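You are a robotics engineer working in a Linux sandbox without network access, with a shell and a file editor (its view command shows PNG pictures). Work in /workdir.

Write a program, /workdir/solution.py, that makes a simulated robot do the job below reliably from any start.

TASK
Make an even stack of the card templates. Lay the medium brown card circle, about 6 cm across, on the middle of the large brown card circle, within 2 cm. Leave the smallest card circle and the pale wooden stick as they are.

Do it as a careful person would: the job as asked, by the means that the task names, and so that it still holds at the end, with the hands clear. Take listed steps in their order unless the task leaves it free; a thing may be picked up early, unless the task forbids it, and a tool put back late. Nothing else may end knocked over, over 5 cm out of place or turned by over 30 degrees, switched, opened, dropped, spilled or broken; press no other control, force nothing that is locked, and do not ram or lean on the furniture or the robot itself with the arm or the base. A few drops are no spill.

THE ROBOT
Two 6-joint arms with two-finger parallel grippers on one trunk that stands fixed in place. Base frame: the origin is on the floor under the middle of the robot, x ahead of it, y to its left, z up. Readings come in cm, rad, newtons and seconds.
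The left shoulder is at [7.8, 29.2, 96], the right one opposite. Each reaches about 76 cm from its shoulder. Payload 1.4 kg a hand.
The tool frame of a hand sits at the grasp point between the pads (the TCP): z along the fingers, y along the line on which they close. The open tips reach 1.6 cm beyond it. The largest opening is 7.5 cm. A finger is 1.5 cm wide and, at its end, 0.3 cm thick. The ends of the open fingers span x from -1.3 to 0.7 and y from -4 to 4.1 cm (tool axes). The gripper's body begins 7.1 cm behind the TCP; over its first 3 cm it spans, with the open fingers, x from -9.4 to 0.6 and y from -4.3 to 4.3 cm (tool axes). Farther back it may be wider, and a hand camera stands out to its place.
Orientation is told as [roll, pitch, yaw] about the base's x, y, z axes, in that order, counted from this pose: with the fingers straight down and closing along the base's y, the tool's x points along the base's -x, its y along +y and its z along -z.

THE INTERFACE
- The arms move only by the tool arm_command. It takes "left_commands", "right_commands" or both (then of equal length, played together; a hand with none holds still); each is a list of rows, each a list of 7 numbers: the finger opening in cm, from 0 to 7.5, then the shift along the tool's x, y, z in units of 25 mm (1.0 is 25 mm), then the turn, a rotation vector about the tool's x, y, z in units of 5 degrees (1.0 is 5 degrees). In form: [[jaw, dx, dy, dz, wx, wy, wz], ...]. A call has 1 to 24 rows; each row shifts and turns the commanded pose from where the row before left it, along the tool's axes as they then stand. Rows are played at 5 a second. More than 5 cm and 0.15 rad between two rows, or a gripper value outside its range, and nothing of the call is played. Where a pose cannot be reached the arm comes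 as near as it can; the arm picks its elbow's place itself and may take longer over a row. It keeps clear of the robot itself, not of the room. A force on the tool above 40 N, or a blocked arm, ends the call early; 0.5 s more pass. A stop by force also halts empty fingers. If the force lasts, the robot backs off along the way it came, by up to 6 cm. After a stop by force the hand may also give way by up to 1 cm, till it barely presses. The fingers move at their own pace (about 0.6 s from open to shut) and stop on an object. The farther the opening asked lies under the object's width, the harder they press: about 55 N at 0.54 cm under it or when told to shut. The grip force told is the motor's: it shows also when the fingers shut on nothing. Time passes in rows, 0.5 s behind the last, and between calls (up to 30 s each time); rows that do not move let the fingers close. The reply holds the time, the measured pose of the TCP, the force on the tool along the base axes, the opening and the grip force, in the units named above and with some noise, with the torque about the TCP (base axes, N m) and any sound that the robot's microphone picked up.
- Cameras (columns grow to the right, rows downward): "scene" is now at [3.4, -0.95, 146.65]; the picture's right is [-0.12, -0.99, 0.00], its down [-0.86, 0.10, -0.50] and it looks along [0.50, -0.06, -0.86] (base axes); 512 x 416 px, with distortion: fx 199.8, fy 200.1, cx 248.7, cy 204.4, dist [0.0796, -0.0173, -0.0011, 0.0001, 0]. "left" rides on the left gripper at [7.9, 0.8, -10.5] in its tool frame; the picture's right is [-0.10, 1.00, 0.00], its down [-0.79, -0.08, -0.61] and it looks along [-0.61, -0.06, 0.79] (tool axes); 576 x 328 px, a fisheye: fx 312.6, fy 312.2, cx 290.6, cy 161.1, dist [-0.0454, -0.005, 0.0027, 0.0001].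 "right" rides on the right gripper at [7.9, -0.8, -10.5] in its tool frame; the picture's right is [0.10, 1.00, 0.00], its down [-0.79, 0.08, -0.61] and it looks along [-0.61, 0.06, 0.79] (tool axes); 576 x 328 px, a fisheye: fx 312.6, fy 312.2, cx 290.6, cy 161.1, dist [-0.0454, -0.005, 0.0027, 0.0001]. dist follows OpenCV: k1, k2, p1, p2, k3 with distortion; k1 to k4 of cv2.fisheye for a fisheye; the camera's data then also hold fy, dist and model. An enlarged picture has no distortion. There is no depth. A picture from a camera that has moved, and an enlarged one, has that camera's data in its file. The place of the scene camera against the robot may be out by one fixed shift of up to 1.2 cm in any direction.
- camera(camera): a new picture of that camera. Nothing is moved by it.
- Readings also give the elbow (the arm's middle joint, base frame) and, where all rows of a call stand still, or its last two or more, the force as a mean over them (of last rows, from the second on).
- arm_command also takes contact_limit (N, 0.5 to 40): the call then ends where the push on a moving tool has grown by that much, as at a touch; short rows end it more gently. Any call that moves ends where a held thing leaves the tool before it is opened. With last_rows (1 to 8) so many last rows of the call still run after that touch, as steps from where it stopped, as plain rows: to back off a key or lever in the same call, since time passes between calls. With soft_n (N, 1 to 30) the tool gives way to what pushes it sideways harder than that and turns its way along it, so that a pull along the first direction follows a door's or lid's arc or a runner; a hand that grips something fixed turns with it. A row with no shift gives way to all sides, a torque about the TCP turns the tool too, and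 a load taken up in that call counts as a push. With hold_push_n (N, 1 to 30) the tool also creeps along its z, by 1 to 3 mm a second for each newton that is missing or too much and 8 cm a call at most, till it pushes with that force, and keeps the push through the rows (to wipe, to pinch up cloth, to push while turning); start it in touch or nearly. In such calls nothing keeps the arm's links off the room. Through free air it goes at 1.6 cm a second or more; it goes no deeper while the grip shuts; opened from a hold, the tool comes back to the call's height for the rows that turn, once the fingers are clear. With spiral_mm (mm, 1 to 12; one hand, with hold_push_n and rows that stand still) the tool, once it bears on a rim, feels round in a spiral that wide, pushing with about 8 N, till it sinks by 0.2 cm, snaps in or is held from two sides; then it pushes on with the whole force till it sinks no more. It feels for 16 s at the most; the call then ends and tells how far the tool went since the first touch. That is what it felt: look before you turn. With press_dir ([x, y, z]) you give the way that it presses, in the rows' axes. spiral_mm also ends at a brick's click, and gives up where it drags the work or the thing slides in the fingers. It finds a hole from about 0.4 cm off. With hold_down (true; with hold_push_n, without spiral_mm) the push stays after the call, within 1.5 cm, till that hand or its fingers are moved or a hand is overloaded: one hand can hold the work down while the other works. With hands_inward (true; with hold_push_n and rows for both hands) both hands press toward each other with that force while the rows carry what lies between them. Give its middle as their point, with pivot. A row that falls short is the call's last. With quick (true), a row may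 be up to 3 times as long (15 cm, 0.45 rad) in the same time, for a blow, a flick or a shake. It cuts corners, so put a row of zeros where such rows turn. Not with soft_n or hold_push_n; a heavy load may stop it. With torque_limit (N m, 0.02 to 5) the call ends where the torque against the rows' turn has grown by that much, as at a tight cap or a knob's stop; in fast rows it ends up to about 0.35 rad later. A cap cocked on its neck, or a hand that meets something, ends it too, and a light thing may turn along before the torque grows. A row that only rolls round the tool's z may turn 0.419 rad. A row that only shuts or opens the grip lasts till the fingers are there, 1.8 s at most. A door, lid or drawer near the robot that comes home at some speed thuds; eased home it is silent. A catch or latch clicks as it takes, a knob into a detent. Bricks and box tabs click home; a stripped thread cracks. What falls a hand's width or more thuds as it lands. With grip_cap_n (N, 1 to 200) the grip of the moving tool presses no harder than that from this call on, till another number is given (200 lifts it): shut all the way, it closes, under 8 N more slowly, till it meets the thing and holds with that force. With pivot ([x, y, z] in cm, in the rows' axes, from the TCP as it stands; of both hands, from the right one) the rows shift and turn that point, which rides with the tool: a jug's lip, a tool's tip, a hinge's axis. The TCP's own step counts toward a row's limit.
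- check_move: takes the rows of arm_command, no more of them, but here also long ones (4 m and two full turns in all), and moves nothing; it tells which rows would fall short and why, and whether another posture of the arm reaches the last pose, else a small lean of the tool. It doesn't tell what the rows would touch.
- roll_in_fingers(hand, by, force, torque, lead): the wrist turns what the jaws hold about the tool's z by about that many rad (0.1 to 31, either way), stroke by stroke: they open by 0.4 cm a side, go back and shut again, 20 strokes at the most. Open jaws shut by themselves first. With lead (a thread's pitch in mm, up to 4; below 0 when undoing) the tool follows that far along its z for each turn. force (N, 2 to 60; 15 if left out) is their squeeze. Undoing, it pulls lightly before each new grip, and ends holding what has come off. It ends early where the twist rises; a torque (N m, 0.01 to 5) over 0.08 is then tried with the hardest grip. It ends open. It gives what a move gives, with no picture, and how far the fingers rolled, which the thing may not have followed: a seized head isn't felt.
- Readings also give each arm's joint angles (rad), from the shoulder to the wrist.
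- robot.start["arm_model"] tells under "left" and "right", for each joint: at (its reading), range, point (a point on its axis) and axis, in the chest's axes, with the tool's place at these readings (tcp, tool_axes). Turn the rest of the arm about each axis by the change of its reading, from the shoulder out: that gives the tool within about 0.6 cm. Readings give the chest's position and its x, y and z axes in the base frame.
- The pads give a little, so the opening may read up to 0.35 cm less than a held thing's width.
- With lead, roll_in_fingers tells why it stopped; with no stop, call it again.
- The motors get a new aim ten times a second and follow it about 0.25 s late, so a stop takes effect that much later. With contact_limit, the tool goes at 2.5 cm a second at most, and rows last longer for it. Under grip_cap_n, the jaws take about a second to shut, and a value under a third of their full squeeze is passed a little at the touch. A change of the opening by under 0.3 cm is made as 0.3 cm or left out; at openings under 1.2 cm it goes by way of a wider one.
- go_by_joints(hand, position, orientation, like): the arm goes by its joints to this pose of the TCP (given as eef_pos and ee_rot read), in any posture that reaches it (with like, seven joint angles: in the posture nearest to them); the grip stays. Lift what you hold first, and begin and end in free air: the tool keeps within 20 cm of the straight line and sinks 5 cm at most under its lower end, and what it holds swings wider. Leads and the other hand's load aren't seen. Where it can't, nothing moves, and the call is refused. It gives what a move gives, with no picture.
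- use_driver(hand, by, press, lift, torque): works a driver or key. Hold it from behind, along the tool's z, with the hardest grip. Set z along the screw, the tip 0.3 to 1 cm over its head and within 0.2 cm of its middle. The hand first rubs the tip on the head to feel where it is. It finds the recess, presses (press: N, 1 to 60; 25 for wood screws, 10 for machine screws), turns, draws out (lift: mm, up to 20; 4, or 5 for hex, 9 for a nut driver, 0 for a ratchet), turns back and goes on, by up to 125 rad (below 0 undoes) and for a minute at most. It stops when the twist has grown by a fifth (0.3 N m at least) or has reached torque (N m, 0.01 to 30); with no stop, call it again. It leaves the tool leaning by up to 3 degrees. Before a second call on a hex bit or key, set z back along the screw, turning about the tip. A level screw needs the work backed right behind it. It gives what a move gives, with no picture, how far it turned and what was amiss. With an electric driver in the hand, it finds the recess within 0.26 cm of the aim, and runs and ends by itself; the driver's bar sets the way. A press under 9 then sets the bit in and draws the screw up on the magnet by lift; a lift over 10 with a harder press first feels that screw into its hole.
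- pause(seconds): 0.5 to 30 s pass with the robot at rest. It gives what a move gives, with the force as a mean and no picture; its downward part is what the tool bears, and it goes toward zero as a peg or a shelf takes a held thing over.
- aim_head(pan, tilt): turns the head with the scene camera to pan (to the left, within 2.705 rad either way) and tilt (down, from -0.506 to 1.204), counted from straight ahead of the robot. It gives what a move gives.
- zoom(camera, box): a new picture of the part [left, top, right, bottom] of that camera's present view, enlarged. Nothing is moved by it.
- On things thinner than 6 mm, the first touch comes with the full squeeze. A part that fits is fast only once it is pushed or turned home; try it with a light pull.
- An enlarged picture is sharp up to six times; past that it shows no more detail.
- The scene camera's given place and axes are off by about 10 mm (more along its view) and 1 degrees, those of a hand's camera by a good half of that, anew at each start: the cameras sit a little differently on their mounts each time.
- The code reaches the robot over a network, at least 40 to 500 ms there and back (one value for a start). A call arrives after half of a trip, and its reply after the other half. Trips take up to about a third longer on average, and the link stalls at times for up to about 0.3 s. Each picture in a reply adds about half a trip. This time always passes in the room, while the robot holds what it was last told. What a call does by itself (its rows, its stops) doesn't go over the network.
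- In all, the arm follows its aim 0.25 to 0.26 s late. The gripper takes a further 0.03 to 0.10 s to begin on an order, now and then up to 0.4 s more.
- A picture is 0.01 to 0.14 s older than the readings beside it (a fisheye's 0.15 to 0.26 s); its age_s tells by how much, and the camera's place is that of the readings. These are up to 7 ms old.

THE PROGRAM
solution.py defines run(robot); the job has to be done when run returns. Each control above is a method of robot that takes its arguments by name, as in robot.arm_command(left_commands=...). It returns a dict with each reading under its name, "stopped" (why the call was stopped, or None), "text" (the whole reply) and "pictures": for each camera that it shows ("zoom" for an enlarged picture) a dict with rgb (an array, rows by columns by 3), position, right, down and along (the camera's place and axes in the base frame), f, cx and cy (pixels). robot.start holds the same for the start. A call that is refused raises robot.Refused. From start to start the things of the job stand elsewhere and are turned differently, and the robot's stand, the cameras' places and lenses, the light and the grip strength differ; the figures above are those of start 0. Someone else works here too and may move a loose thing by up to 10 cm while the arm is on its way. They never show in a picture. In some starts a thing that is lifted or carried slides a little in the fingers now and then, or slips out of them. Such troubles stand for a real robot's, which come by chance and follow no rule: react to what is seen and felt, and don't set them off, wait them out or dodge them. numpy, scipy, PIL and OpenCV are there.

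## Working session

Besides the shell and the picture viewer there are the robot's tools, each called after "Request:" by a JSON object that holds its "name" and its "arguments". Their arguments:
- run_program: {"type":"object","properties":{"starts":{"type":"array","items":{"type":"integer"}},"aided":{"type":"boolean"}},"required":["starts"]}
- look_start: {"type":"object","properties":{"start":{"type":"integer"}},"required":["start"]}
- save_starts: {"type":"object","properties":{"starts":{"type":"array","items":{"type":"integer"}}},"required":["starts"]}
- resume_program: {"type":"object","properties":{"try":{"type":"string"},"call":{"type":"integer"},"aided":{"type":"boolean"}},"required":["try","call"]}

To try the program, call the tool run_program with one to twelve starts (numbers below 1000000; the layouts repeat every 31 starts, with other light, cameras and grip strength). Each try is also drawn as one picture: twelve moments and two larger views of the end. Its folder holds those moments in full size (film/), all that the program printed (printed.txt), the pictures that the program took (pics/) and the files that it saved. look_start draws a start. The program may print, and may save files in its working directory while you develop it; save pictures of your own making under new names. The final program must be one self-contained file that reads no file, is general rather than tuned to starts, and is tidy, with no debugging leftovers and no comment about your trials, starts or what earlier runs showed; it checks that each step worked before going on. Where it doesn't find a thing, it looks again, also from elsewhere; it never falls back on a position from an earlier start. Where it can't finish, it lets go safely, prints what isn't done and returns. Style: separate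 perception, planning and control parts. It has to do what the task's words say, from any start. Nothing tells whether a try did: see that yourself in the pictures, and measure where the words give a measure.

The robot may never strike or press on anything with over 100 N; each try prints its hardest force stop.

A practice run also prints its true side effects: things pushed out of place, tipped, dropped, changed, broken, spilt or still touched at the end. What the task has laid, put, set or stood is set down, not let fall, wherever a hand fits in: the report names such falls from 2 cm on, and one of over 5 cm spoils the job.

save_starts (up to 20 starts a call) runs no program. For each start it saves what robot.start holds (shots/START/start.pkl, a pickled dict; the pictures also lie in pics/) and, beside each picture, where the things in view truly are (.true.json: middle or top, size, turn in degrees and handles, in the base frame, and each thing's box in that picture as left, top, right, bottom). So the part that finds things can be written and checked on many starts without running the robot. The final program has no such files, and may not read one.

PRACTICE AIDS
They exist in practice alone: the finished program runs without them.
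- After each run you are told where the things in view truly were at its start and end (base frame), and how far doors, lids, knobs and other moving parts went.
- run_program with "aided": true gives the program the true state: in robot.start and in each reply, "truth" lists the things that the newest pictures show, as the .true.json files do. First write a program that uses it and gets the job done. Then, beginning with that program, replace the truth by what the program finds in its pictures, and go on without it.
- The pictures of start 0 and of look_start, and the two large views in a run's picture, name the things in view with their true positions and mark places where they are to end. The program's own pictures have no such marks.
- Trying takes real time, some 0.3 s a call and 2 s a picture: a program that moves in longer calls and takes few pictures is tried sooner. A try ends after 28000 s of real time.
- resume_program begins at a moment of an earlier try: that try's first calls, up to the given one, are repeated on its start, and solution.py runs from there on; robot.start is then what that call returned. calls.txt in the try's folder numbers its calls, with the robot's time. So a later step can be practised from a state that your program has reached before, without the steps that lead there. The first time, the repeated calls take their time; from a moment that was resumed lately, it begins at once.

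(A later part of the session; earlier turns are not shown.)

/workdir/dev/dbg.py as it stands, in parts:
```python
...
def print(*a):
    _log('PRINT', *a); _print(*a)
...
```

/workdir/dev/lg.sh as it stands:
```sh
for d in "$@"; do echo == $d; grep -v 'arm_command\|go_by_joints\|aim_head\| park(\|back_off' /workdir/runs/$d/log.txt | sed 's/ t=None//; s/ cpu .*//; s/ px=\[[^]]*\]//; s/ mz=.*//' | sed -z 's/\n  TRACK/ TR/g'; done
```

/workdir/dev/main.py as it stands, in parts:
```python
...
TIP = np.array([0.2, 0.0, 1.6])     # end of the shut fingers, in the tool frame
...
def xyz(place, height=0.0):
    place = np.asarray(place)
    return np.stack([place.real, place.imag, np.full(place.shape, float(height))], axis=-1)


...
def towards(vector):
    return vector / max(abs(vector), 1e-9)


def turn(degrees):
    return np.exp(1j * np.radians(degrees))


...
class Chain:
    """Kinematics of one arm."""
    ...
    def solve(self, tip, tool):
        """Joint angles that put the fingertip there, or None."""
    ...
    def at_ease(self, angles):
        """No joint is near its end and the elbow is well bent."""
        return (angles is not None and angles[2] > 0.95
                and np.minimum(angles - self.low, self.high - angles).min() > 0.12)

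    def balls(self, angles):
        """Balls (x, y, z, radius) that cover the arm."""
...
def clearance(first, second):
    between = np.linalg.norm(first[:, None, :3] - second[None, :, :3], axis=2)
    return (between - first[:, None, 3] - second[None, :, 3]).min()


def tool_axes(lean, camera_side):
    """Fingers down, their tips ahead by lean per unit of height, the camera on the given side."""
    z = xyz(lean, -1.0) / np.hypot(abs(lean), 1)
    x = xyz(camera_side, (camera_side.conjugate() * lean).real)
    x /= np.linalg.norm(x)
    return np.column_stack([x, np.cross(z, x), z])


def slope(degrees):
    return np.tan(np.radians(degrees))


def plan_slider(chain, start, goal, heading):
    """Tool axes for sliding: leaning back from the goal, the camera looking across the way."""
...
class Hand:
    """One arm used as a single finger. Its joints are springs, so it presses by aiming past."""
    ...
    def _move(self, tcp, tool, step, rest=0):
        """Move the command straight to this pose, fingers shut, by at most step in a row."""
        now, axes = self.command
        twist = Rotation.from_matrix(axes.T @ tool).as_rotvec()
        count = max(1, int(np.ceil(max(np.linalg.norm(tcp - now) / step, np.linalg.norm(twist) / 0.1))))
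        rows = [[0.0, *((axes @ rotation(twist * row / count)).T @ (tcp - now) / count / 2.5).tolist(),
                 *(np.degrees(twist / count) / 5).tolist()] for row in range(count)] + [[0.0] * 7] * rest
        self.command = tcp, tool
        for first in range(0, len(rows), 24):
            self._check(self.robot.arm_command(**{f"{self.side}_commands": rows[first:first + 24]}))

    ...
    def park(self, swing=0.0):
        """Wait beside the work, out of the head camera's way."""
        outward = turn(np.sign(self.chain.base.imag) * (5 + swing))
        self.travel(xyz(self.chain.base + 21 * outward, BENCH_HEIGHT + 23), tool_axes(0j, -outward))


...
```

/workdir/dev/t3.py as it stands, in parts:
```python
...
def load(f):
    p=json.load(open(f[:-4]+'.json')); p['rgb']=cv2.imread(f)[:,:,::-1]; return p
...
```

Request:
{"name": "resume_program", "arguments": {"try": "024_start3", "call": 36, "aided": true}}

```text
start 3: the program ran to its end; ended at 61 s after 3 calls; force stops 0; side effects: template is still touched; picture: runs/025_start3/film.png
truly, at the start (base frame, cm): medium card circle middle [45.5, 4.3, 75.3], its own corners [[43.3, 6.5, 75.3], [43.3, 2.2, 75.3], [47.7, 2.2, 75.3], [47.7, 6.5, 75.3]], 100% lying open; large card circle middle [33.0, -5.0, 75.3], its own corners [[27.3, 0.7, 75.3], [27.3, -10.7, 75.3], [38.7, -10.7, 75.3], [38.7, 0.7, 75.3]], 100% lying open; wooden stuffing stick middle [52.1, -6.2, 75.9], turned 3.0 degrees; small card circle middle [49.6, -1.1, 75.3], its own corners [[48.2, 0.3, 75.3], [48.2, -2.5, 75.3], [50.9, -2.5, 75.3], [50.9, 0.3, 75.3]], 100% lying open; short pencil middle [44.5, 14.5, 75.7], turned -78.0 degrees; pink felt sheet middle [32.2, 27.8, 75.4], its own corners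 [[20.7, 36.0, 75.1], [19.6, 22.8, 75.1], [39.0, 15.4, 75.5], [42.0, 42.1, 75.2]], 100% lying open; lilac felt sheet middle [31.4, 16.4, 75.4], its own corners [[21.8, 27.4, 75.3], [19.7, 5.8, 75.1], [40.6, 3.3, 75.4], [39.8, 29.8, 75.4]], 100% lying open; metal ruler middle [36.1, -18.3, 75.1], turned 14.0 degrees; purple felt offcut middle [50.6, 22.2, 75.5], its own corners [[47.3, 32.8, 75.4], [45.4, 12.1, 75.4], [57.5, 8.7, 75.4], [50.2, 35.2, 75.3]], 100% lying open; cutting mat middle [39.6, 10.6, 75.1], turned -90.0 degrees; drawing compass middle [55.1, 24.9, 75.7], turned -90.0 degrees; doll leg middle [47.4, 39.6, 77.1], turned to -0.0 degrees (shut -12.0, open 85.0); pink felt circle middle [30.0, -27.5, 75.1], its own corners [[27.9, -25.4, 75.1], [27.9, -29.6, 75.1], [32.1, -29.6, 75.1], [32.1, -25.4, 75.1]], 100% lying open; small white felt dot middle [36.5, -28.5, 75.1], its own corners [[35.1, -27.1, 75.1], [35.1, -29.9, 75.1], [37.9, -29.9, 75.1], [37.9, -27.1, 75.1]], 100% lying open; bead-head pin middle [63.7, 28.0, 80.9], turned -90.0 degrees; bead-head pin middle [63.0, 30.2, 80.2], turned -90.0 degrees
truly, at the end (base frame, cm): medium card circle middle [41.7, -1.5, 75.4], its own corners [[39.5, 0.7, 75.4], [39.5, -3.6, 75.4], [43.8, -3.6, 75.4], [43.8, 0.7, 75.3]], 100% lying open; large card circle middle [33.0, -5.0, 75.3], its own corners [[27.3, 0.7, 75.3], [27.3, -10.8, 75.3], [38.7, -10.8, 75.3], [38.7, 0.7, 75.3]], 100% lying open; wooden stuffing stick middle [52.0, -6.2, 75.9], turned 3.0 degrees; small card circle middle [49.6, -1.1, 75.3], its own corners [[48.2, 0.2, 75.3], [48.2, -2.5, 75.3], [50.9, -2.5, 75.3], [50.9, 0.2, 75.3]], 100% lying open; cutting mat middle [39.6, 10.6, 75.1], turned -90.0 degrees; short pencil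 middle [44.5, 14.5, 75.7], turned -78.0 degrees; metal ruler middle [36.1, -18.3, 75.1], turned 14.0 degrees; lilac felt sheet middle [31.4, 16.4, 75.4], its own corners [[21.8, 27.4, 75.3], [19.7, 5.8, 75.1], [40.6, 3.2, 75.4], [39.8, 29.7, 75.4]], 100% lying open; pink felt circle middle [22.8, -28.0, 75.1], its own corners [[20.7, -25.9, 75.1], [20.7, -30.1, 75.1], [24.9, -30.1, 75.1], [24.9, -25.9, 75.1]], 100% lying open; purple felt offcut middle [50.6, 22.2, 75.5], its own corners [[47.3, 32.8, 75.4], [45.4, 12.1, 75.4], [57.5, 8.7, 75.4], [50.2, 35.2, 75.3]], 100% lying open; pink felt circle middle [30.0, -27.5, 75.1], its own corners [[27.9, -25.4, 75.1], [27.9, -29.6, 75.1], [32.1, -29.6, 75.1], [32.1, -25.4, 75.1]], 100% lying open; brass pattern weight middle [66.0, 11.9, 75.4], turned -76.0 degrees; drawing compass middle [55.1, 24.8, 75.7], turned -90.0 degrees; small white felt dot middle [36.5, -28.5, 75.1], its own corners [[35.1, -27.1, 75.1], [35.1, -29.9, 75.1], [37.9, -29.9, 75.1], [37.9, -27.1, 75.1]], 100% lying open; glass chess rook middle [66.0, 18.4, 77.5], turned -90.0 degrees; lilac felt circle middle [22.8, -35.0, 75.1], its own corners [[20.7, -32.9, 75.1], [20.7, -37.1, 75.1], [24.9, -37.1, 75.1], [24.9, -32.9, 75.1]], 100% lying open
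truly, parts that move: doll leg turns from -12 (shut) to 85 (open) degrees: -0 at the start, -0 to -0 on the way, -0 at the end
dict_keys(['stopped', 'text', 'clock', 'left_eef_pos', 'left_ee_rot', 'left_ft_force', 'left_mean force', 'left_torque', 'left_grip_width', 'left_grasp_force', 'left_joint angles', 'left_elbow', 'right_eef_pos', 'right_ee_rot', 'right_ft_force', 'right_mean force', 'right_torque', 'right_grip_width', 'right_grasp_force', 'right_joint angles', 'right_elbow', "right joints allow a turn about the tool's z of", 'chest position', 'chest axes', 'head pan, tilt', 'truth', 'pictures', 'arm_model'])
clock: 58.6
left_eef_pos: [43.54, -0.75, 77.48]
left_ee_rot: [-0.194, -0.269, -0.755]
left_ft_force: [4.8, -1.5, 1.9]
left_mean force: [5.39, -1.68, 2.12]
left_torque: [0.04, -0.08, -0.02]
left_grip_width: 0.0
left_grasp_force: 39.1
left_joint angles: [0.621, 0.962, 0.0, 1.236, 0.703, 1.342, -0.134]
left_elbow: [25.21, 16.21, 111.11]
right_eef_pos: [22.58, -8.55, 87.36]
right_ee_rot: [-0.338, 0.3, 2.641]
right_ft_force: [1.7, 2.1, 0.5]
right_mean force: [1.14, 1.95, -0.26]
right_torque: [-0.05, 0.02, 0.03]
right_grip_width: 0.0
right_grasp_force: 40.6
right_joint angles: [1.283, -0.124, 0.0, 2.527, 0.452, 1.92, -1.461]
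right_elbow: [5.62, -31.2, 122.2]
chest position: [0.0, -0.0, 96.0]
chest axes: [[1.0, 0.0, 0.0], [0.0, 1.0, 0.0], [0.0, 0.0, 1.0]]
head pan, tilt: [0.0, 1.049]
right hand would fall short: row 3, 4, 5, 6, 7, 8 (row 3: the arm would meet the robot's body; short by 0.8 cm and 0.0 rad; no clear posture reaches the last pose from here; it does with the tool turned by [-0.175, 0.489, 0.0] rad about the base axes)
clock: 60.7
left_eef_pos: [43.53, -0.75, 77.48]
left_ee_rot: [-0.194, -0.269, -0.755]
left_ft_force: [4.7, -1.5, 1.7]
left_torque: [0.06, -0.04, 0.0]
left_grip_width: 0.0
left_grasp_force: 39.7
left_joint angles: [0.621, 0.962, 0.0, 1.236, 0.703, 1.342, -0.134]
left_elbow: [25.21, 16.21, 111.11]
right_eef_pos: [23.88, -8.09, 85.09]
right_ee_rot: [-0.349, 0.309, 2.635]
right_ft_force: [-1.9, -2.8, 0.8]
right_torque: [-0.06, -0.01, -0.09]
right_grip_width: 0.0
right_grasp_force: 39.8
right_joint angles: [1.239, -0.026, 0.0, 2.56, 0.295, 1.918, -1.506]
right_elbow: [6.42, -28.78, 122.4]
right hand out of reach, approached as far as the arm can: row 3 (row 3: the arm would meet the robot's body; short by 0.7 cm and 0.0 rad)
right joints allow a turn about the tool's z of: [3.84, 0.0]
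chest position: [0.0, -0.0, 96.0]
chest axes: [[1.0, 0.0, 0.0], [0.0, 1.0, 0.0], [0.0, 0.0, 1.0]]
head pan, tilt: [0.0, 1.049]
```

```bash
cd /workdir && cat dev/main.py > solution.py && cat >> solution.py <<'EOF'

def run(robot):
    np.set_printoptions(precision=2, suppress=True, linewidth=170)
    out=open('log.txt','w')
    hs={s:Hand(robot,s) for s in ('left','right')}
    for h in hs.values(): h.park()
    h=hs['right']; first=True; res=[]
    for spot in (27-5j, 27-15j, 32+0j, 22-8j, 27+3j):
      for lean in (0,14,26):
        line=''
        for roll in range(-180,180,45):
            tool=tool_axes(turn(20)*slope(lean), towards(h.chain.base-spot)*turn(roll))
            now,axes=h.command
            tcp=xyz(spot,75)-tool@TIP
            rows=[[0.0,*(axes.T@(tcp-12*tool[:,2]-now)/2.5).tolist(),*(np.degrees(Rotation.from_matrix(axes.T@tool).as_rotvec())/5).tolist()]]+[[0,0,0,0.8,0,0,0]]*6
            r=robot.check_move(right_commands=rows)
            if first: print(r.keys(), {k:v for k,v in r.items() if k not in ('truth','pictures')}); first=False
            q=h.chain.solve(xyz(spot,75),tool)
            print(spot,lean,roll,h.chain.at_ease(q),r['text'][:170],file=out)
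            res.append((spot,lean,roll,tool,q,r['text']))
    import pickle; pickle.dump((res,robot.start['arm_model'],robot.start['chest position'],robot.start['chest axes']),open('map.pkl','wb'))
EOF
```

```text
(no output)
```

Request:
{"name": "resume_program", "arguments": {"try": "024_start3", "call": 3, "aided": true}}

```text
start 3: the program ran to its end; ended at 68 s after 122 calls; force stops 0; side effects: none; picture: runs/026_start3/film.png
truly, at the start (base frame, cm): medium card circle middle [45.5, 4.3, 75.3], its own corners [[43.3, 6.5, 75.3], [43.3, 2.2, 75.3], [47.7, 2.2, 75.3], [47.7, 6.5, 75.3]], 100% lying open; large card circle middle [33.0, -5.0, 75.3], its own corners [[27.3, 0.7, 75.3], [27.3, -10.7, 75.3], [38.7, -10.7, 75.3], [38.7, 0.7, 75.3]], 100% lying open; wooden stuffing stick middle [52.1, -6.2, 75.9], turned 3.0 degrees; small card circle middle [49.6, -1.1, 75.3], its own corners [[48.2, 0.3, 75.3], [48.2, -2.5, 75.3], [50.9, -2.5, 75.3], [50.9, 0.3, 75.3]], 100% lying open; short pencil middle [44.5, 14.5, 75.7], turned -78.0 degrees; pink felt sheet middle [32.2, 27.8, 75.4], its own corners [[20.7, 36.0, 75.1], [19.6, 22.8, 75.1], [39.0, 15.4, 75.5], [42.0, 42.1, 75.2]], 100% lying open; lilac felt sheet middle [31.4, 16.4, 75.4], its own corners [[21.8, 27.4, 75.3], [19.7, 5.8, 75.1], [40.6, 3.3, 75.4], [39.8, 29.8, 75.4]], 100% lying open; metal ruler middle [36.1, -18.3, 75.1], turned 14.0 degrees; purple felt offcut middle [50.6, 22.2, 75.5], its own corners [[47.3, 32.8, 75.4], [45.4, 12.1, 75.4], [57.5, 8.7, 75.4], [50.2, 35.2, 75.3]], 100% lying open; cutting mat middle [39.6, 10.6, 75.1], turned -90.0 degrees; drawing compass middle [55.1, 24.9, 75.7], turned -90.0 degrees; doll leg middle [47.4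, 39.6, 77.1], turned to -0.0 degrees (shut -12.0, open 85.0); pink felt circle middle [30.0, -27.5, 75.1], its own corners [[27.9, -25.4, 75.1], [27.9, -29.6, 75.1], [32.1, -29.6, 75.1], [32.1, -25.4, 75.1]], 100% lying open; small white felt dot middle [36.5, -28.5, 75.1], its own corners [[35.1, -27.1, 75.1], [35.1, -29.9, 75.1], [37.9, -29.9, 75.1], [37.9, -27.1, 75.1]], 100% lying open; bead-head pin middle [63.7, 28.0, 80.9], turned -90.0 degrees; bead-head pin middle [63.0, 30.2, 80.2], turned -90.0 degrees
truly, at the end (base frame, cm): medium card circle middle [45.5, 4.3, 75.3], its own corners [[43.3, 6.5, 75.3], [43.3, 2.2, 75.3], [47.7, 2.2, 75.3], [47.7, 6.5, 75.3]], 100% lying open; large card circle middle [33.0, -5.0, 75.3], its own corners [[27.3, 0.7, 75.3], [27.3, -10.7, 75.3], [38.7, -10.7, 75.3], [38.7, 0.7, 75.3]], 100% lying open; wooden stuffing stick middle [52.1, -6.2, 75.9], turned 3.0 degrees; small card circle middle [49.6, -1.1, 75.3], its own corners [[48.2, 0.3, 75.3], [48.2, -2.5, 75.3], [50.9, -2.5, 75.3], [50.9, 0.3, 75.3]], 100% lying open; lilac felt circle middle [30.0, -34.5, 75.1], its own corners [[27.9, -32.4, 75.1], [27.9, -36.6, 75.1], [32.1, -36.6, 75.1], [32.1, -32.4, 75.1]], 100% lying open; pink felt circle middle [30.0, -27.5, 75.1], its own corners [[27.9, -25.4, 75.1], [27.9, -29.6, 75.1], [32.1, -29.6, 75.1], [32.1, -25.4, 75.1]], 100% lying open; lilac felt circle middle [22.8, -35.0, 75.1], its own corners [[20.7, -32.9, 75.1], [20.7, -37.1, 75.1], [24.9, -37.1, 75.1], [24.9, -32.9, 75.1]], 100% lying open; pink felt sheet middle [32.2, 27.8, 75.4], its own corners [[20.7, 36.0, 75.1], [19.6, 22.8, 75.1], [39.0, 15.4, 75.5], [42.0, 42.1, 75.2]], 100% lying open; pink felt circle middle [22.8, -28.0, 75.1], its own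 corners [[20.7, -25.9, 75.1], [20.7, -30.1, 75.1], [24.9, -30.1, 75.1], [24.9, -25.9, 75.1]], 100% lying open; small white felt dot middle [36.5, -28.5, 75.1], its own corners [[35.1, -27.1, 75.1], [35.1, -29.9, 75.1], [37.9, -29.9, 75.1], [37.9, -27.1, 75.1]], 100% lying open; coral felt flower middle [28.8, -41.8, 75.1], its own corners [[27.1, -39.5, 75.1], [26.0, -42.7, 75.1], [31.5, -42.7, 75.1], [30.5, -39.5, 75.1]], 100% lying open; small purple felt dot middle [22.0, -41.0, 75.1], its own corners [[20.6, -39.6, 75.1], [20.6, -42.4, 75.1], [23.4, -42.4, 75.1], [23.4, -39.6, 75.1]], 100% lying open; light felt leaf middle [36.5, -37.1, 75.1], its own corners [[35.2, -34.5, 75.1], [35.8, -38.4, 75.1], [37.8, -39.5, 75.1], [37.2, -35.6, 75.1]], 100% lying open; glue gun switch middle [30.0, -58.0, 87.6], slid to 0.0 (shut 0.0, open 1.2); pink felt flower middle [23.0, -47.0, 75.1], its own corners [[21.3, -44.7, 75.1], [20.2, -47.9, 75.1], [25.7, -47.9, 75.1], [24.7, -44.7, 75.1]], 100% lying open; lilac felt sheet middle [31.4, 16.4, 75.4], its own corners [[21.8, 27.4, 75.3], [19.7, 5.8, 75.1], [40.6, 3.3, 75.4], [39.8, 29.8, 75.4]], 100% lying open
truly, parts that move: doll leg turns from -12 (shut) to 85 (open) degrees: -0 at the start, -0 to -0 on the way, -0 at the end; glue gun switch slides from 0 (shut) to 12 (open) mm: 0 at the start, 0 to 0 on the way, 0 at the end
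dict_keys(['stopped', 'text', 'right hand would fall short', 'truth', 'pictures']) {'stopped': None, 'text': 'right hand would fall short: row 1, 2, 3, 4, 5, 6, 7 (row 1: joint 6 at its end (1 is at the shoulder); short by 9.6 cm and 0.716 rad; no clear posture reaches the last pose from here)', 'right hand would fall short': 'row 1, 2, 3, 4, 5, 6, 7 (row 1: joint 6 at its end (1 is at the shoulder); short by 9.6 cm and 0.716 rad; no clear posture reaches the last pose from here)'}
```

```bash
cd /workdir && d=$(ls -d runs/* | tail -1); echo $d; sed 's/right hand would//; s/the arm would//; s/; it does with.*//; s/no clear posture reaches the last pose from here/NOCLEAR/' $d/log.txt | grep True | cut -c1-130
```

```text
runs/026_start3
(27-5j) 0 -90 True every row is in reach
(27-5j) 0 -45 True every row is in reach
(27-5j) 0 0 True every row is in reach
(27-5j) 0 45 True every row is in reach
(27-5j) 0 90 True  fall short: row 6, 7 (row 6:  meet the robot's body; short by 2.3 cm and 0.0 rad; NOCLEAR; it does 
(27-5j) 14 -90 True every row is in reach
(27-5j) 14 -45 True  fall short: row 7 (row 7:  meet the robot's body; short by 1.4 cm and 0.0 rad; NOCLEAR; it does wit
(27-5j) 14 0 True every row is in reach
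(27-5j) 14 45 True every row is in reach
(27-5j) 14 90 True  fall short: row 4, 5, 6, 7 (row 4:  meet the robot's body; short by 1.8 cm and 0.0 rad; NOCLEAR; it
(27-5j) 26 -90 True  fall short: row 6, 7 (row 6:  meet the robot's body; short by 1.0 cm and 0.0 rad; NOCLEAR; it does 
(27-5j) 26 -45 True  fall short: row 6, 7 (row 6:  meet the robot's body; short by 2.3 cm and 0.0 rad; NOCLEAR; it does 
(27-5j) 26 0 True  fall short: row 6, 7 (row 6:  meet the robot's body; short by 1.9 cm and 0.0 rad; NOCLEAR; it does 
(27-5j) 26 45 True  fall short: row 3, 4, 5, 6, 7 (row 3:  meet the robot's body; short by 2.1 cm and 0.0 rad; another posture of 
(27-5j) 26 90 True  fall short: row 2, 3, 4, 5, 6, 7 (row 2:  meet the robot's body; short by 2.0 cm and 0.0 rad; no clear posture
(27-15j) 0 -90 True every row is in reach
(27-15j) 0 -45 True every row is in reach
(27-15j) 0 0 True every row is in reach
(27-15j) 0 45 True every row is in reach
(27-15j) 0 90 True  fall short: row 6, 7 (row 6:  meet the robot's body; short by 0.4 cm and 0.0 rad; another posture of the arm r
(27-15j) 14 -90 True every row is in reach
(27-15j) 14 -45 True  fall short: row 7 (row 7:  meet the robot's body; short by 1.1 cm and 0.0 rad; NOCLEAR; it does wit
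(27-15j) 14 0 True every row is in reach
(27-15j) 14 45 True every row is in reach
(27-15j) 14 90 True  fall short: row 4, 5, 6, 7 (row 4:  meet the robot's body; short by 1.5 cm and 0.0 rad; NOCLEAR; it
(27-15j) 26 -90 True  fall short: row 3, 4, 5, 6, 7 (row 3:  meet the robot's body; short by 0.5 cm and 0.0 rad; NOCLEAR;
(27-15j) 26 -45 True  fall short: row 6, 7 (row 6:  meet the robot's body; short by 2.1 cm and 0.0 rad; NOCLEAR; it does 
(27-15j) 26 0 True  fall short: row 1, 2, 3, 4, 5, 6, 7 (row 1:  meet the robot's body; short by 5.3 cm and 0.209 rad; no clear po
(27-15j) 26 45 True  fall short: row 3, 4, 5, 6, 7 (row 3:  meet the robot's body; short by 1.8 cm and 0.0 rad; another posture of
(27-15j) 26 90 True  fall short: row 2, 3, 4, 5, 6, 7 (row 2:  meet the robot's body; short by 2.0 cm and 0.0 rad; no clear postur
(32+0j) 0 -90 True every row is in reach
(32+0j) 0 -45 True every row is in reach
(32+0j) 0 0 True every row is in reach
(32+0j) 0 45 True every row is in reach
(32+0j) 0 90 True every row is in reach
(32+0j) 14 -90 True every row is in reach
(32+0j) 14 -45 True every row is in reach
(32+0j) 14 0 True every row is in reach
(32+0j) 14 45 True every row is in reach
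(32+0j) 14 90 True every row is in reach
(32+0j) 26 -90 True every row is in reach
(32+0j) 26 -45 True  fall short: row 6, 7 (row 6:  meet the robot's body; short by 1.4 cm and 0.0 rad; another posture of the arm 
(32+0j) 26 0 True every row is in reach
(32+0j) 26 45 True every row is in reach
(32+0j) 26 90 True  fall short: row 2, 3, 4, 5, 6, 7 (row 2:  meet the robot's body; short by 0.4 cm and 0.0 rad; another posture 
(22-8j) 0 -90 True every row is in reach
(22-8j) 0 -45 True every row is in reach
(22-8j) 0 0 True every row is in reach
(22-8j) 0 45 True  fall short: row 4, 5, 6, 7 (row 4:  meet the robot's body; short by 0.6 cm and 0.0 rad; NOCLEAR; it
(22-8j) 0 90 True  fall short: row 4, 5, 6, 7 (row 4:  meet the robot's body; short by 1.6 cm and 0.0 rad; NOCLEAR)
(22-8j) 14 -90 True  fall short: row 3, 4, 5, 6, 7 (row 3:  meet the robot's body; short by 1.3 cm and 0.0 rad; NOCLEAR;
(22-8j) 14 -45 True  fall short: row 7 (row 7:  meet the robot's body; short by 1.4 cm and 0.0 rad; NOCLEAR; it does wit
(22-8j) 14 0 True  fall short: row 2, 3, 4, 5, 6, 7 (row 2:  meet the robot's body; short by 2.0 cm and 0.0 rad; no clear posture 
(22-8j) 14 45 True  fall short: row 1, 2, 3, 4, 5, 6, 7 (row 1:  meet the robot's body; short by 0.7 cm and 0.052 rad; no clear po
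(22-8j) 14 90 True  fall short: row 2, 3, 4, 5, 6, 7 (row 2:  meet the robot's body; short by 2.0 cm and 0.0 rad; no clear posture
(22-8j) 26 -90 True  fall short: row 1, 2, 3, 4, 5, 6, 7 (row 1:  meet the robot's body; short by 3.7 cm and 0.087 rad; no clear p
(22-8j) 26 -45 True  fall short: row 1, 2, 3, 4, 5, 6, 7 (row 1:  meet the robot's body; short by 0.6 cm and 0.017 rad; no clear p
(22-8j) 26 0 True  fall short: row 1, 2, 3, 4, 5, 6, 7 (row 1:  meet the robot's body; short by 2.6 cm and 0.105 rad; no clear pos
(22-8j) 26 45 True  fall short: row 1, 2, 3, 4, 5, 6, 7 (row 1:  meet the robot's body; short by 4.0 cm and 0.262 rad; no clear po
(22-8j) 26 90 True  fall short: row 1, 2, 3, 4, 5, 6, 7 (row 1:  meet the robot's body; short by 3.9 cm and 0.384 rad; no clear po
(27+3j) 0 -90 True every row is in reach
(27+3j) 0 -45 True every row is in reach
(27+3j) 0 0 True every row is in reach
(27+3j) 0 45 True every row is in reach
(27+3j) 0 90 True  fall short: row 6, 7 (row 6:  meet the robot's body; short by 2.2 cm and 0.0 rad; NOCLEAR; it does 
(27+3j) 14 -90 True  fall short: row 7 (row 7:  meet the robot's body; short by 0.6 cm and 0.0 rad; NOCLEAR; it does wit
(27+3j) 14 -45 True  fall short: row 7 (row 7:  meet the robot's body; short by 1.2 cm and 0.0 rad; NOCLEAR; it does wit
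(27+3j) 14 0 True every row is in reach
(27+3j) 14 45 True  fall short: row 5, 6, 7 (row 5:  meet the robot's body; short by 1.3 cm and 0.0 rad; another posture of the ar
(27+3j) 14 90 True  fall short: row 4, 5, 6, 7 (row 4:  meet the robot's body; short by 1.8 cm and 0.0 rad; NOCLEAR; it
(27+3j) 26 -90 True  fall short: row 6, 7 (row 6:  meet the robot's body; short by 1.4 cm and 0.0 rad; NOCLEAR; it does 
(27+3j) 26 -45 True  fall short: row 5, 6, 7 (row 5:  meet the robot's body; short by 0.4 cm and 0.0 rad; NOCLEAR; it do
(27+3j) 26 0 True  fall short: row 4, 5, 6, 7 (row 4:  meet the robot's body; short by 1.3 cm and 0.0 rad; NOCLEAR; it
(27+3j) 26 45 True  fall short: row 2, 3, 4, 5, 6, 7 (row 2:  meet the robot's body; short by 1.0 cm and 0.0 rad; no clear posture
(27+3j) 26 90 True  fall short: row 2, 3, 4, 5, 6, 7 (row 2:  meet the robot's body; short by 1.9 cm and 0.0 rad; no clear posture
```

```bash
cd /workdir && bash dev/lg.sh 024_start8 | head -48 | cut -c1-200 | sed 's/yaw=[^ ]* //'; bash dev/lg.sh 024_start12 | head -32 | cut -c1-200 | sed 's/yaw=[^ ]* //'
```

```text
== 024_start8
   [4] camera TRUE L=(38.00,0.00) M-L=(12.50,9.30) |15.58|
   [5] zoom TRUE L=(38.00,0.00) M-L=(12.50,9.30) |15.58|
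SURVEY L=(38.24,-1.44) r=8.20 M-L=(12.62,9.46) r=3.03
 stack(.)
   plan_route (11.28,7.84) (9.94,6.21) (9.79,3.27) (2.06,1.29)
   plan_slider z=[ 0.12 -0.33 -0.94] x=[-0.69  0.65 -0.32]
 approach(left, ., ., True, (2.06,1.29))
left come_near((52.92,9.31), .)
   [8] camera TRUE L=(38.00,0.00) M-L=(12.50,9.30) |15.58| TR L=(38.81,-1.72) M-L=(12.67,9.50) |15.83| tip-M=(0.04,5.50) |5.50| h=74.37 tilt=[-1.15  2.46] range=14.06 sup=[0.69 1.  ]
   [10] camera TRUE L=(38.00,0.00) M-L=(12.50,9.30) |15.58| TR L=(38.69,-1.84) M-L=(12.65,9.39) |15.75| tip-M=(2.29,1.39) |2.67| h=74.60 tilt=[-1.13  2.38] range=14.06 sup=[0.61 1.  ]
   [11] zoom TRUE L=(38.00,0.00) M-L=(12.50,9.30) |15.58|
   has_changed False
 set_down(left, ., True, (2.06,1.29), 0.25)
left land((53.40,8.83), 74.60, 3.00)
   [18] camera TRUE L=(38.00,0.00) M-L=(12.50,9.30) |15.58| TR L=(37.96,-0.69) M-L=(12.61,9.36) |15.70| tip-M=(2.85,0.21) |2.86| h=75.51 tilt=[-1.28  2.17] range=15.65 sup=[0.61 0.96]
left lift()
left land((52.62,9.96), 75.51, 3.00)
   [26] camera TRUE L=(38.00,0.00) M-L=(12.50,9.30) |15.58| TR L=(38.00,-1.04) M-L=(12.61,9.45) |15.75| tip-M=(1.28,1.90) |2.29| h=75.45 tilt=[-1.28  2.32] range=15.50 sup=[0.72 0.9 ]
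left lift()
left land((53.13,9.33), 75.45, 3.00)
   [36] camera TRUE L=(38.00,0.00) M-L=(12.40,9.30) |15.50| TR L=(37.99,-0.75) M-L=(12.56,9.35) |15.66| tip-M=(2.83,0.66) |2.90| h=75.50 tilt=[-1.27  2.2 ] range=15.61 sup=[0.62 0.96]
left lift()
left land((52.62,9.89), 75.50, 3.00)
   [45] camera TRUE L=(38.00,0.00) M-L=(12.40,9.30) |15.50| TR L=(38.03,-0.63) M-L=(12.49,9.42) |15.64| tip-M=(2.02,1.09) |2.29| h=75.52 tilt=[-1.33  2.18] range=15.69 sup=[0.68 0.93]
 cross_rim(left, ., .)
left drag((-1.21,-1.58), 2.00)
   [48] camera TRUE L=(38.00,0.00) M-L=(11.30,8.20) |13.96| TR L=(37.89,-0.90) M-L=(11.43,8.35) |14.16| tip-M=(2.14,0.89) |2.32| h=75.59 tilt=[-1.07  2.21] range=15.67 sup=[0.68 0.93]
left drag((-0.15,-0.51), 2.00)
   [50] camera TRUE L=(38.00,0.00) M-L=(11.00,7.80) |13.48| TR L=(37.90,-0.83) M-L=(11.13,7.84) |13.61| tip-M=(2.18,0.84) |2.33| h=75.58 tilt=[-1.03  2.26] range=15.70 sup=[0.66 0.93]
left drag((-1.19,-1.63), 2.00)
   [54] camera TRUE L=(38.00,0.00) M-L=(10.00,6.30) |11.82| TR L=(37.85,-0.92) M-L=(10.10,6.41) |11.96| tip-M=(2.21,0.74) |2.33| h=75.65 tilt=[-0.97  2.22] range=15.66 sup=[0.65 0.93]
left press(10.00)
left drag((-0.31,-3.14), 1.50)
   [59] camera TRUE L=(37.70,-0.30) M-L=(10.00,4.10) |10.81| TR L=(37.52,-1.37) M-L=(10.19,4.02) |10.96| tip-M=(2.16,0.83) |2.31| h=75.44 tilt=[-0.41  2.48] range=15.61 sup=[0.53 0.8 ]
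left press(3.00)
 withdraw(left, ., .)
left drag((1.18,0.46))
PRINT Setback: the medium card pushed the large one instead of riding up.
left lift(2.00)
   [69] camera TRUE L=(37.70,-0.30) M-L=(11.00,4.30) |11.81|
   [70] zoom TRUE L=(37.70,-0.30) M-L=(11.00,4.30) |11.81|
SURVEY L=(37.94,-1.74) r=8.21 M-L=(11.14,4.41) r=3.03
 stack(.)
   plan_route (11.08,4.21) (11.03,4.01) (10.26,1.16) (2.28,0.83)
   plan_slider z=[ 0.11 -0.33 -0.94] x=[-0.54  0.77 -0.34]
 approach(left, ., ., True, (2.28,0.83))
left come_near((51.37,3.51), .)
== 024_start12
   [4] camera TRUE L=(33.00,0.00) M-L=(12.50,9.30) |15.58|
   [5] zoom TRUE L=(33.00,0.00) M-L=(12.50,9.30) |15.58|
SURVEY L=(35.10,0.19) r=8.16 M-L=(12.62,9.48) r=3.02
 stack(.)
   plan_route (11.26,7.84) (9.91,6.19) (9.76,3.25) (2.05,1.28)
   plan_slider z=[-0.01 -0.28 -0.96] x=[-0.72  0.67 -0.18]
 approach(left, ., ., True, (2.05,1.28))
left come_near((49.77,10.95), .)
   [8] camera TRUE L=(33.00,0.00) M-L=(12.50,9.30) |15.58| TR L=(32.46,-0.17) M-L=(12.62,9.49) |15.79| tip-M=(4.82,5.00) |6.95| h=75.88 tilt=[ 1.71 -1.81] range=14.32 sup=[0.67 0.78]
   [10] camera TRUE L=(33.00,0.00) M-L=(12.50,9.30) |15.58| TR L=(32.53,-0.13) M-L=(12.59,9.44) |15.74| tip-M=(2.03,1.28) |2.40| h=76.02 tilt=[ 1.47 -2.08] range=14.32 sup=[0.72 0.98]
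   [11] zoom TRUE L=(33.00,0.00) M-L=(12.50,9.30) |15.58|
   has_changed False
 set_down(left, ., True, (2.05,1.28), 0.25)
left land((47.17,10.60), 76.02, 3.00)
   [19] camera TRUE L=(33.00,0.00) M-L=(12.50,9.30) |15.58| TR L=(32.83,-1.15) M-L=(12.54,9.41) |15.68| tip-M=(1.61,2.50) |2.97| h=75.55 tilt=[ 1.21 -2.46] range=13.24 sup=[0.63 0.84]
left lift()
left land((47.42,9.55), 75.55, 3.00)
   [29] camera TRUE L=(33.00,0.00) M-L=(12.40,9.30) |15.50| TR L=(32.60,-1.12) M-L=(12.47,9.37) |15.60| tip-M=(2.56,1.33) |2.88| h=75.54 tilt=[ 1.29 -2.56] range=13.32 sup=[0.54 0.93]
left lift()
left land((46.83,9.52), 75.54, 3.00)
   [39] camera TRUE L=(33.00,0.00) M-L=(12.20,9.30) |15.34| TR L=(32.61,-1.10) M-L=(12.29,9.38) |15.46| tip-M=(1.87,1.31) |2.28| h=75.55 tilt=[ 1.28 -2.42] range=13.36 sup=[0.58 0.91]
 cross_rim(left, ., .)
left drag((-1.03,-1.54), 2.00)
   [43] camera TRUE L=(33.00,0.00) M-L=(11.40,7.90) |13.87| TR L=(32.53,-1.04) M-L=(11.49,7.96) |13.98| tip-M=(1.79,1.19) |2.15| h=75.62 tilt=[ 1.49 -2.53] range=13.43 sup=[0.56 0.91]
left drag((-1.58,-1.77), 2.00)
   [46] camera TRUE L=(33.00,0.00) M-L=(9.90,6.20) |11.68| TR L=(32.52,-1.15) M-L=(10.03,6.25) |11.82| tip-M=(1.82,1.27) |2.22| h=75.65 tilt=[ 1.47 -2.48] range=13.39 sup=[0.57 0.91]
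left press(10.00)
left drag((-0.28,-3.00), 1.50)
   [51] camera TRUE L=(33.00,0.00) M-L=(9.90,3.70) |10.57| TR L=(32.39,-1.65) M-L=(9.99,3.71) |10.66| tip-M=(1.84,1.72) |2.52| h=75.51 tilt=[ 1.62 -2.34] range=13.16 sup=[0.44 0.72]
left press(3.00)
 slide_to_middle(left, right, ., .)
```

```bash
cd /workdir && sed -n '/left land((53.40/,/cross_rim/p' runs/024_start8/log.txt | head -46 | grep -v 'camera\|TRACK' | sed 's/arm_command//; s/ w=.*//' ; sed -n '/left land((47.17/,/cross_rim/p' runs/024_start12/log.txt | head -34 | grep -v 'camera\|TRACK' | sed 's/arm_command//; s/ w=.*//'
```

```text
left land((53.40,8.83), 74.60, 3.00)
   [12]  t=13.2 l n=2 tip=[53.11  8.94 76.44] F=[-8.2, 2.9, 0.0]
   [13]  t=14.3 l n=2 tip=[53.62  8.92 76.16] F=[-7.5, 3.0, 1.6]
   [14]  t=15.4 l n=2 tip=[53.46  8.79 75.66] F=[4.8, -1.6, 0.1]
   [15]  t=16.4 l n=2 tip=[53.48  8.92 75.56] F=[5.8, -1.4, 3.1]
   [16]  t=17.5 l n=2 tip=[53.44  8.79 75.53] F=[-1.3, 0.7, 4.0]
   [17]  t=18.8 l n=3 tip=[53.41  8.88 75.51] F=[-5.1, 1.3, 4.7]
left lift()
   [19]  t=20.2 l n=2 tip=[53.48  8.91 75.62] F=[0.9, -1.0, 0.9]
   [20]  t=21.5 l n=3 tip=[53.15  9.11 76.6 ] F=[1.5, 0.0, -2.5]
left land((52.62,9.96), 75.51, 3.00)
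   [21]  t=22.8 l n=3 tip=[52.5  10.13 77.26] F=[5.7, -1.8, -0.7]
   [22]  t=23.9 l n=2 tip=[52.88  9.8  77.27] F=[-3.4, 1.1, 1.6]
   [23]  t=25.6 l n=5 tip=[51.87 10.35 75.84] F=[0.2, -0.3, 1.1]
   [24]  t=27.0 l n=4 tip=[51.9  10.36 75.48] F=[2.1, -0.8, 6.4]
   [25]  t=28.1 l n=2 tip=[51.89 10.3  75.45] F=[3.2, -0.7, 6.2]
left lift()
   [27]  t=29.5 l n=2 tip=[51.9  10.3  75.58] F=[6.7, -1.9, 1.5]
   [28]  t=30.8 l n=3 tip=[51.84 10.32 76.69] F=[6.2, -2.5, -2.7]
left land((53.13,9.33), 75.45, 3.00)
   [29]  t=31.9 l n=2 tip=[53.44  9.39 77.8 ] F=[-6.4, 3.0, 1.4]
   [30]  t=33.0 l n=2 tip=[53.38  9.25 77.62] F=[0.6, -0.3, 2.0]
   [31]  t=34.0 l n=2 tip=[52.83  9.48 76.18] F=[-7.5, 1.0, 0.2]
   [32]  t=35.1 l n=2 tip=[53.06  9.41 75.94] F=[-6.6, 2.1, 0.7]
   [33]  t=36.3 l n=2 tip=[53.47  9.2  75.79] F=[0.8, 0.6, 1.1]
   [34]  t=38.2 l n=6 tip=[53.4   9.29 75.52] F=[0.4, 0.5, 4.0]
   [35]  t=39.2 l n=2 tip=[53.38  9.26 75.5 ] F=[-4.2, 2.1, 4.9]
left lift()
   [37]  t=40.7 l n=2 tip=[53.34  9.44 75.58] F=[-11.6, 3.7, 3.8]
   [38]  t=41.9 l n=3 tip=[53.31  9.25 76.88] F=[-1.7, 1.1, -1.9]
left land((52.62,9.89), 75.50, 3.00)
   [39]  t=43.0 l n=2 tip=[52.55  9.88 77.29] F=[6.1, -3.0, -0.5]
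   [40]  t=44.1 l n=2 tip=[52.7   9.77 77.1 ] F=[-5.9, 2.4, 1.4]
   [41]  t=45.2 l n=2 tip=[52.53  9.92 76.41] F=[3.3, -1.0, -0.2]
   [42]  t=46.2 l n=2 tip=[53.04  9.63 76.27] F=[4.4, -0.8, 0.1]
   [43]  t=47.3 l n=2 tip=[52.67  9.9  75.67] F=[5.3, -3.5, -0.8]
   [44]  t=49.4 l n=7 tip=[52.54  9.88 75.52] F=[-6.7, 1.8, 3.7]
 cross_rim(left, ., .)
left land((47.17,10.60), 76.02, 3.00)
   [12]  t=14.4 l n=2 tip=[47.1  10.68 77.91] F=[-5.0, 1.9, 1.9]
   [13]  t=15.7 l n=2 tip=[47.38 10.52 77.44] F=[-4.6, 1.9, 1.0]
   [14]  t=16.9 l n=2 tip=[47.18 10.64 77.07] F=[2.8, -0.2, 0.2]
   [15]  t=18.1 l n=2 tip=[47.08 10.62 76.64] F=[-4.3, 1.4, 1.1]
   [16]  t=19.2 l n=2 tip=[47.32 10.62 76.25] F=[0.2, -1.3, 0.3]
   [17]  t=21.0 l n=5 tip=[46.97 10.71 75.61] F=[5.3, -0.7, 3.2]
   [18]  t=22.4 l n=3 tip=[46.97 10.76 75.55] F=[3.5, -1.7, 6.1]
left lift()
   [20]  t=24.0 l n=2 tip=[47.   10.7  75.64] F=[6.6, -1.2, 2.2]
   [21]  t=25.4 l n=3 tip=[47.01 10.74 77.02] F=[6.2, -1.2, -1.7]
left land((47.42,9.55), 75.55, 3.00)
   [22]  t=26.6 l n=2 tip=[47.37  9.43 77.54] F=[-8.2, 3.3, 1.2]
   [23]  t=27.8 l n=2 tip=[47.46  9.6  76.91] F=[1.1, -0.2, 2.0]
   [24]  t=28.9 l n=2 tip=[47.35  9.5  76.52] F=[0.8, 0.3, 1.6]
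   [25]  t=30.1 l n=2 tip=[47.35  9.68 76.09] F=[-4.4, 2.6, 1.4]
   [26]  t=31.2 l n=2 tip=[47.46  9.54 75.85] F=[-0.4, -0.3, 0.5]
   [27]  t=33.0 l n=5 tip=[47.63  9.6  75.56] F=[3.2, -1.4, 4.8]
   [28]  t=34.2 l n=2 tip=[47.63  9.58 75.54] F=[2.9, -0.7, 5.5]
left lift()
   [30]  t=35.9 l n=2 tip=[47.61  9.6  75.67] F=[5.9, -1.7, 1.0]
   [31]  t=37.3 l n=3 tip=[47.34  9.63 76.71] F=[0.3, 0.0, -1.5]
left land((46.83,9.52), 75.54, 3.00)
   [32]  t=38.5 l n=2 tip=[46.44  9.81 77.34] F=[6.8, -2.0, -0.9]
   [33]  t=39.7 l n=2 tip=[46.89  9.47 77.2 ] F=[-4.4, 3.6, 1.5]
   [34]  t=40.8 l n=2 tip=[46.94  9.49 76.58] F=[-0.1, 0.1, 1.5]
   [35]  t=42.0 l n=2 tip=[46.93  9.42 76.32] F=[0.6, 1.0, 3.1]
   [36]  t=43.1 l n=2 tip=[46.84  9.54 75.8 ] F=[-0.1, -0.5, 1.3]
   [37]  t=44.7 l n=4 tip=[46.78  9.59 75.57] F=[0.6, 0.0, 5.1]
   [38]  t=45.9 l n=2 tip=[46.78  9.59 75.55] F=[4.4, -0.4, 6.0]
```

```bash
cd /workdir && cat > dev/t11.py <<'EOF'
import pickle,sys,numpy as np,itertools
sys.path.insert(0,'/workdir/dev'); from main import *
np.set_printoptions(precision=1,suppress=True,linewidth=170)
st=pickle.load(open('shots/0/start.pkl','rb'))
Lc,Rc=Chain(st,'left'),Chain(st,'right')
for L in (33-15j,33+0j,38+0j,43-10j):
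  for way,grip in ((-8.6-3.3j,2.06+1.29j),(-9.2-1.4j,2.28+.83j)):
    tool=plan_slider(Lc,L+12.5+9.3j+grip,L+grip,-towards(grip))
    sweep=np.vstack([Lc.balls(Lc.solve(xyz(p,75.3),tool)) for p in (L-way+grip,L+grip)])
    print(L,way)
    for offset in (0,20,40):
        line=''
        for lean in (4,11,18):
            line+=f' | lean {lean}:'
            for roll in (-105,-70,-35,0,50):
                away=towards(way)*turn(offset); spot=L+away*6.1
                t=tool_axes(-away*slope(lean),towards(Rc.base-spot)*turn(roll))
                ps=[Rc.solve(xyz(spot,75.3)-b*t[:,2],t) for b in (0,12)]
                line+= f' {min(clearance(Rc.balls(a),sweep) for a in ps):4.1f}' if all(Rc.at_ease(a) for a in ps) else '    x'
        print('  off',offset,line)
EOF
python dev/t11.py
```

```text
(33-15j) (-8.6-3.3j)
  off 0  | lean 4:  1.4  0.1 -2.9 -3.3 -1.8 | lean 11:  2.3  0.9 -2.8 -2.7 -0.7 | lean 18:  3.2  1.8 -1.5 -1.6  0.4
  off 20  | lean 4:  2.3  1.2 -1.4 -3.1 -3.4 | lean 11:  3.3  2.1 -1.3 -2.6 -2.7 | lean 18:  4.4  3.2 -0.6 -1.4 -1.4
  off 40  | lean 4:  2.3  1.2 -0.4 -2.6 -3.3 | lean 11:  3.4  2.2 -0.2 -3.2 -3.6 | lean 18:  4.6  3.3  0.5 -2.1 -2.3
(33-15j) (-9.2-1.4j)
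  off 0  | lean 4: -0.2 -2.1 -4.4 -4.8 -2.2 | lean 11:  0.6 -1.4 -3.0 -2.8 -0.6 | lean 18:  1.6 -0.9 -1.9 -2.3  0.4
  off 20  | lean 4:  0.7 -0.4 -2.8 -4.6 -2.9 | lean 11:  1.7  0.1 -3.2 -2.9 -1.6 | lean 18:  2.7  0.7 -2.5 -2.0 -0.9
  off 40  | lean 4:  1.4 -0.1 -2.2 -3.5 -3.8 | lean 11:  2.2  0.9 -1.9 -3.0 -2.2 | lean 18:  3.2  1.9 -1.9 -2.7 -2.2
(33+0j) (-8.6-3.3j)
  off 0  | lean 4:  0.7 -2.4 -3.6 -4.3 -2.4 | lean 11:  1.8 -1.4 -2.5 -2.1  1.3 | lean 18:  2.8 -0.6 -1.1 -1.0  2.5
  off 20  | lean 4:  1.1 -1.6 -3.4 -2.6 -1.8 | lean 11:  2.1 -0.8 -3.0 -2.2  0.8 | lean 18:  3.2  0.2 -1.6 -1.1  1.8
  off 40  | lean 4:  1.1 -1.5 -3.1 -3.0 -1.6 | lean 11:  2.1 -0.6 -3.4 -2.6 -0.9 | lean 18:  3.1  0.4 -2.1 -1.5 -0.4
(33+0j) (-9.2-1.4j)
  off 0  | lean 4: -0.9 -3.3 -6.0 -5.7 -3.1 | lean 11: -0.1 -3.0 -3.1 -3.3 -0.3 | lean 18:  0.9 -1.8 -1.2 -0.1  2.5
  off 20  | lean 4:  0.2 -3.5 -3.4 -5.2 -3.3 | lean 11:  1.1 -2.7 -2.4 -2.8  0.2 | lean 18:  2.2 -1.4 -1.3 -1.8  2.3
  off 40  | lean 4:  0.3 -2.6 -3.5 -3.5 -3.3 | lean 11:  1.2 -2.5 -2.8 -3.1 -0.4 | lean 18:  2.2 -1.6 -1.7 -2.4  0.6
(38+0j) (-8.6-3.3j)
  off 0  | lean 4: -0.2 -2.5 -4.0 -3.7 -4.4 | lean 11:  0.8 -2.1 -2.5 -2.7 -1.3 | lean 18:  1.8 -1.1 -1.7 -2.0  1.4
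  off 20  | lean 4:  0.8 -1.3 -3.1 -4.1 -2.7 | lean 11:  1.8 -0.8 -3.0 -3.4 -0.9 | lean 18:  2.9  0.1 -2.0 -2.1  0.2
  off 40  | lean 4:  0.9 -0.4 -2.5 -4.2 -2.9 | lean 11:  1.9  0.3 -2.5 -3.7 -2.8 | lean 18:  3.0  1.2 -2.5 -2.5 -1.7
(38+0j) (-9.2-1.4j)
  off 0  | lean 4: -1.8 -4.4 -3.9 -4.8 -6.2 | lean 11: -0.1 -2.7 -3.4 -5.4 -3.7 | lean 18:  0.9 -1.7 -2.8 -2.6 -0.2
  off 20  | lean 4: -0.4 -3.1 -5.2 -3.8 -4.9 | lean 11:  0.5 -2.2 -3.6 -2.3 -2.1 | lean 18:  1.6 -1.6 -2.3 -2.1  0.5
  off 40  | lean 4: -0.5 -2.2 -4.6 -5.5 -3.6 | lean 11:  0.4 -1.8 -2.8 -3.2 -1.7 | lean 18:  1.5 -1.3 -3.0 -2.3 -0.9
(43-10j) (-8.6-3.3j)
  off 0  | lean 4:  0.2 -0.8 -2.4 -4.3 -5.2 | lean 11:  1.1 -0.1 -2.7 -3.5 -3.0 | lean 18:  2.1  0.7 -2.7 -2.6 -1.0
  off 20  | lean 4:  1.5 -0.1 -1.5 -2.4 -4.4 | lean 11:  2.5  0.8 -1.4 -3.0 -2.4 | lean 18:  3.5  1.8 -1.4 -2.7 -2.2
  off 40  | lean 4:  0.4  0.7 -0.3 -3.1 -2.8 | lean 11:  1.9  1.4 -0.0 -2.0 -2.7 | lean 18:  3.5  2.3  0.7 -2.8 -2.6
(43-10j) (-9.2-1.4j)
  off 0  | lean 4: -1.5 -2.9 -4.2 -5.9 -4.4 | lean 11: -0.6 -2.5 -4.6 -6.0 -3.3 | lean 18:  0.4 -2.3 -3.0 -4.4 -2.3
  off 20  | lean 4: -0.4 -1.7 -3.5 -4.1 -6.2 | lean 11:  0.4 -0.8 -2.9 -4.2 -4.2 | lean 18:  1.4 -0.0 -2.8 -3.0 -2.0
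  off 40  | lean 4:  0.2 -0.8 -2.0 -3.9 -4.7 | lean 11:  1.1 -0.1 -1.7 -2.7 -3.5 | lean 18:  2.1  0.7 -1.3 -2.7 -2.7
```

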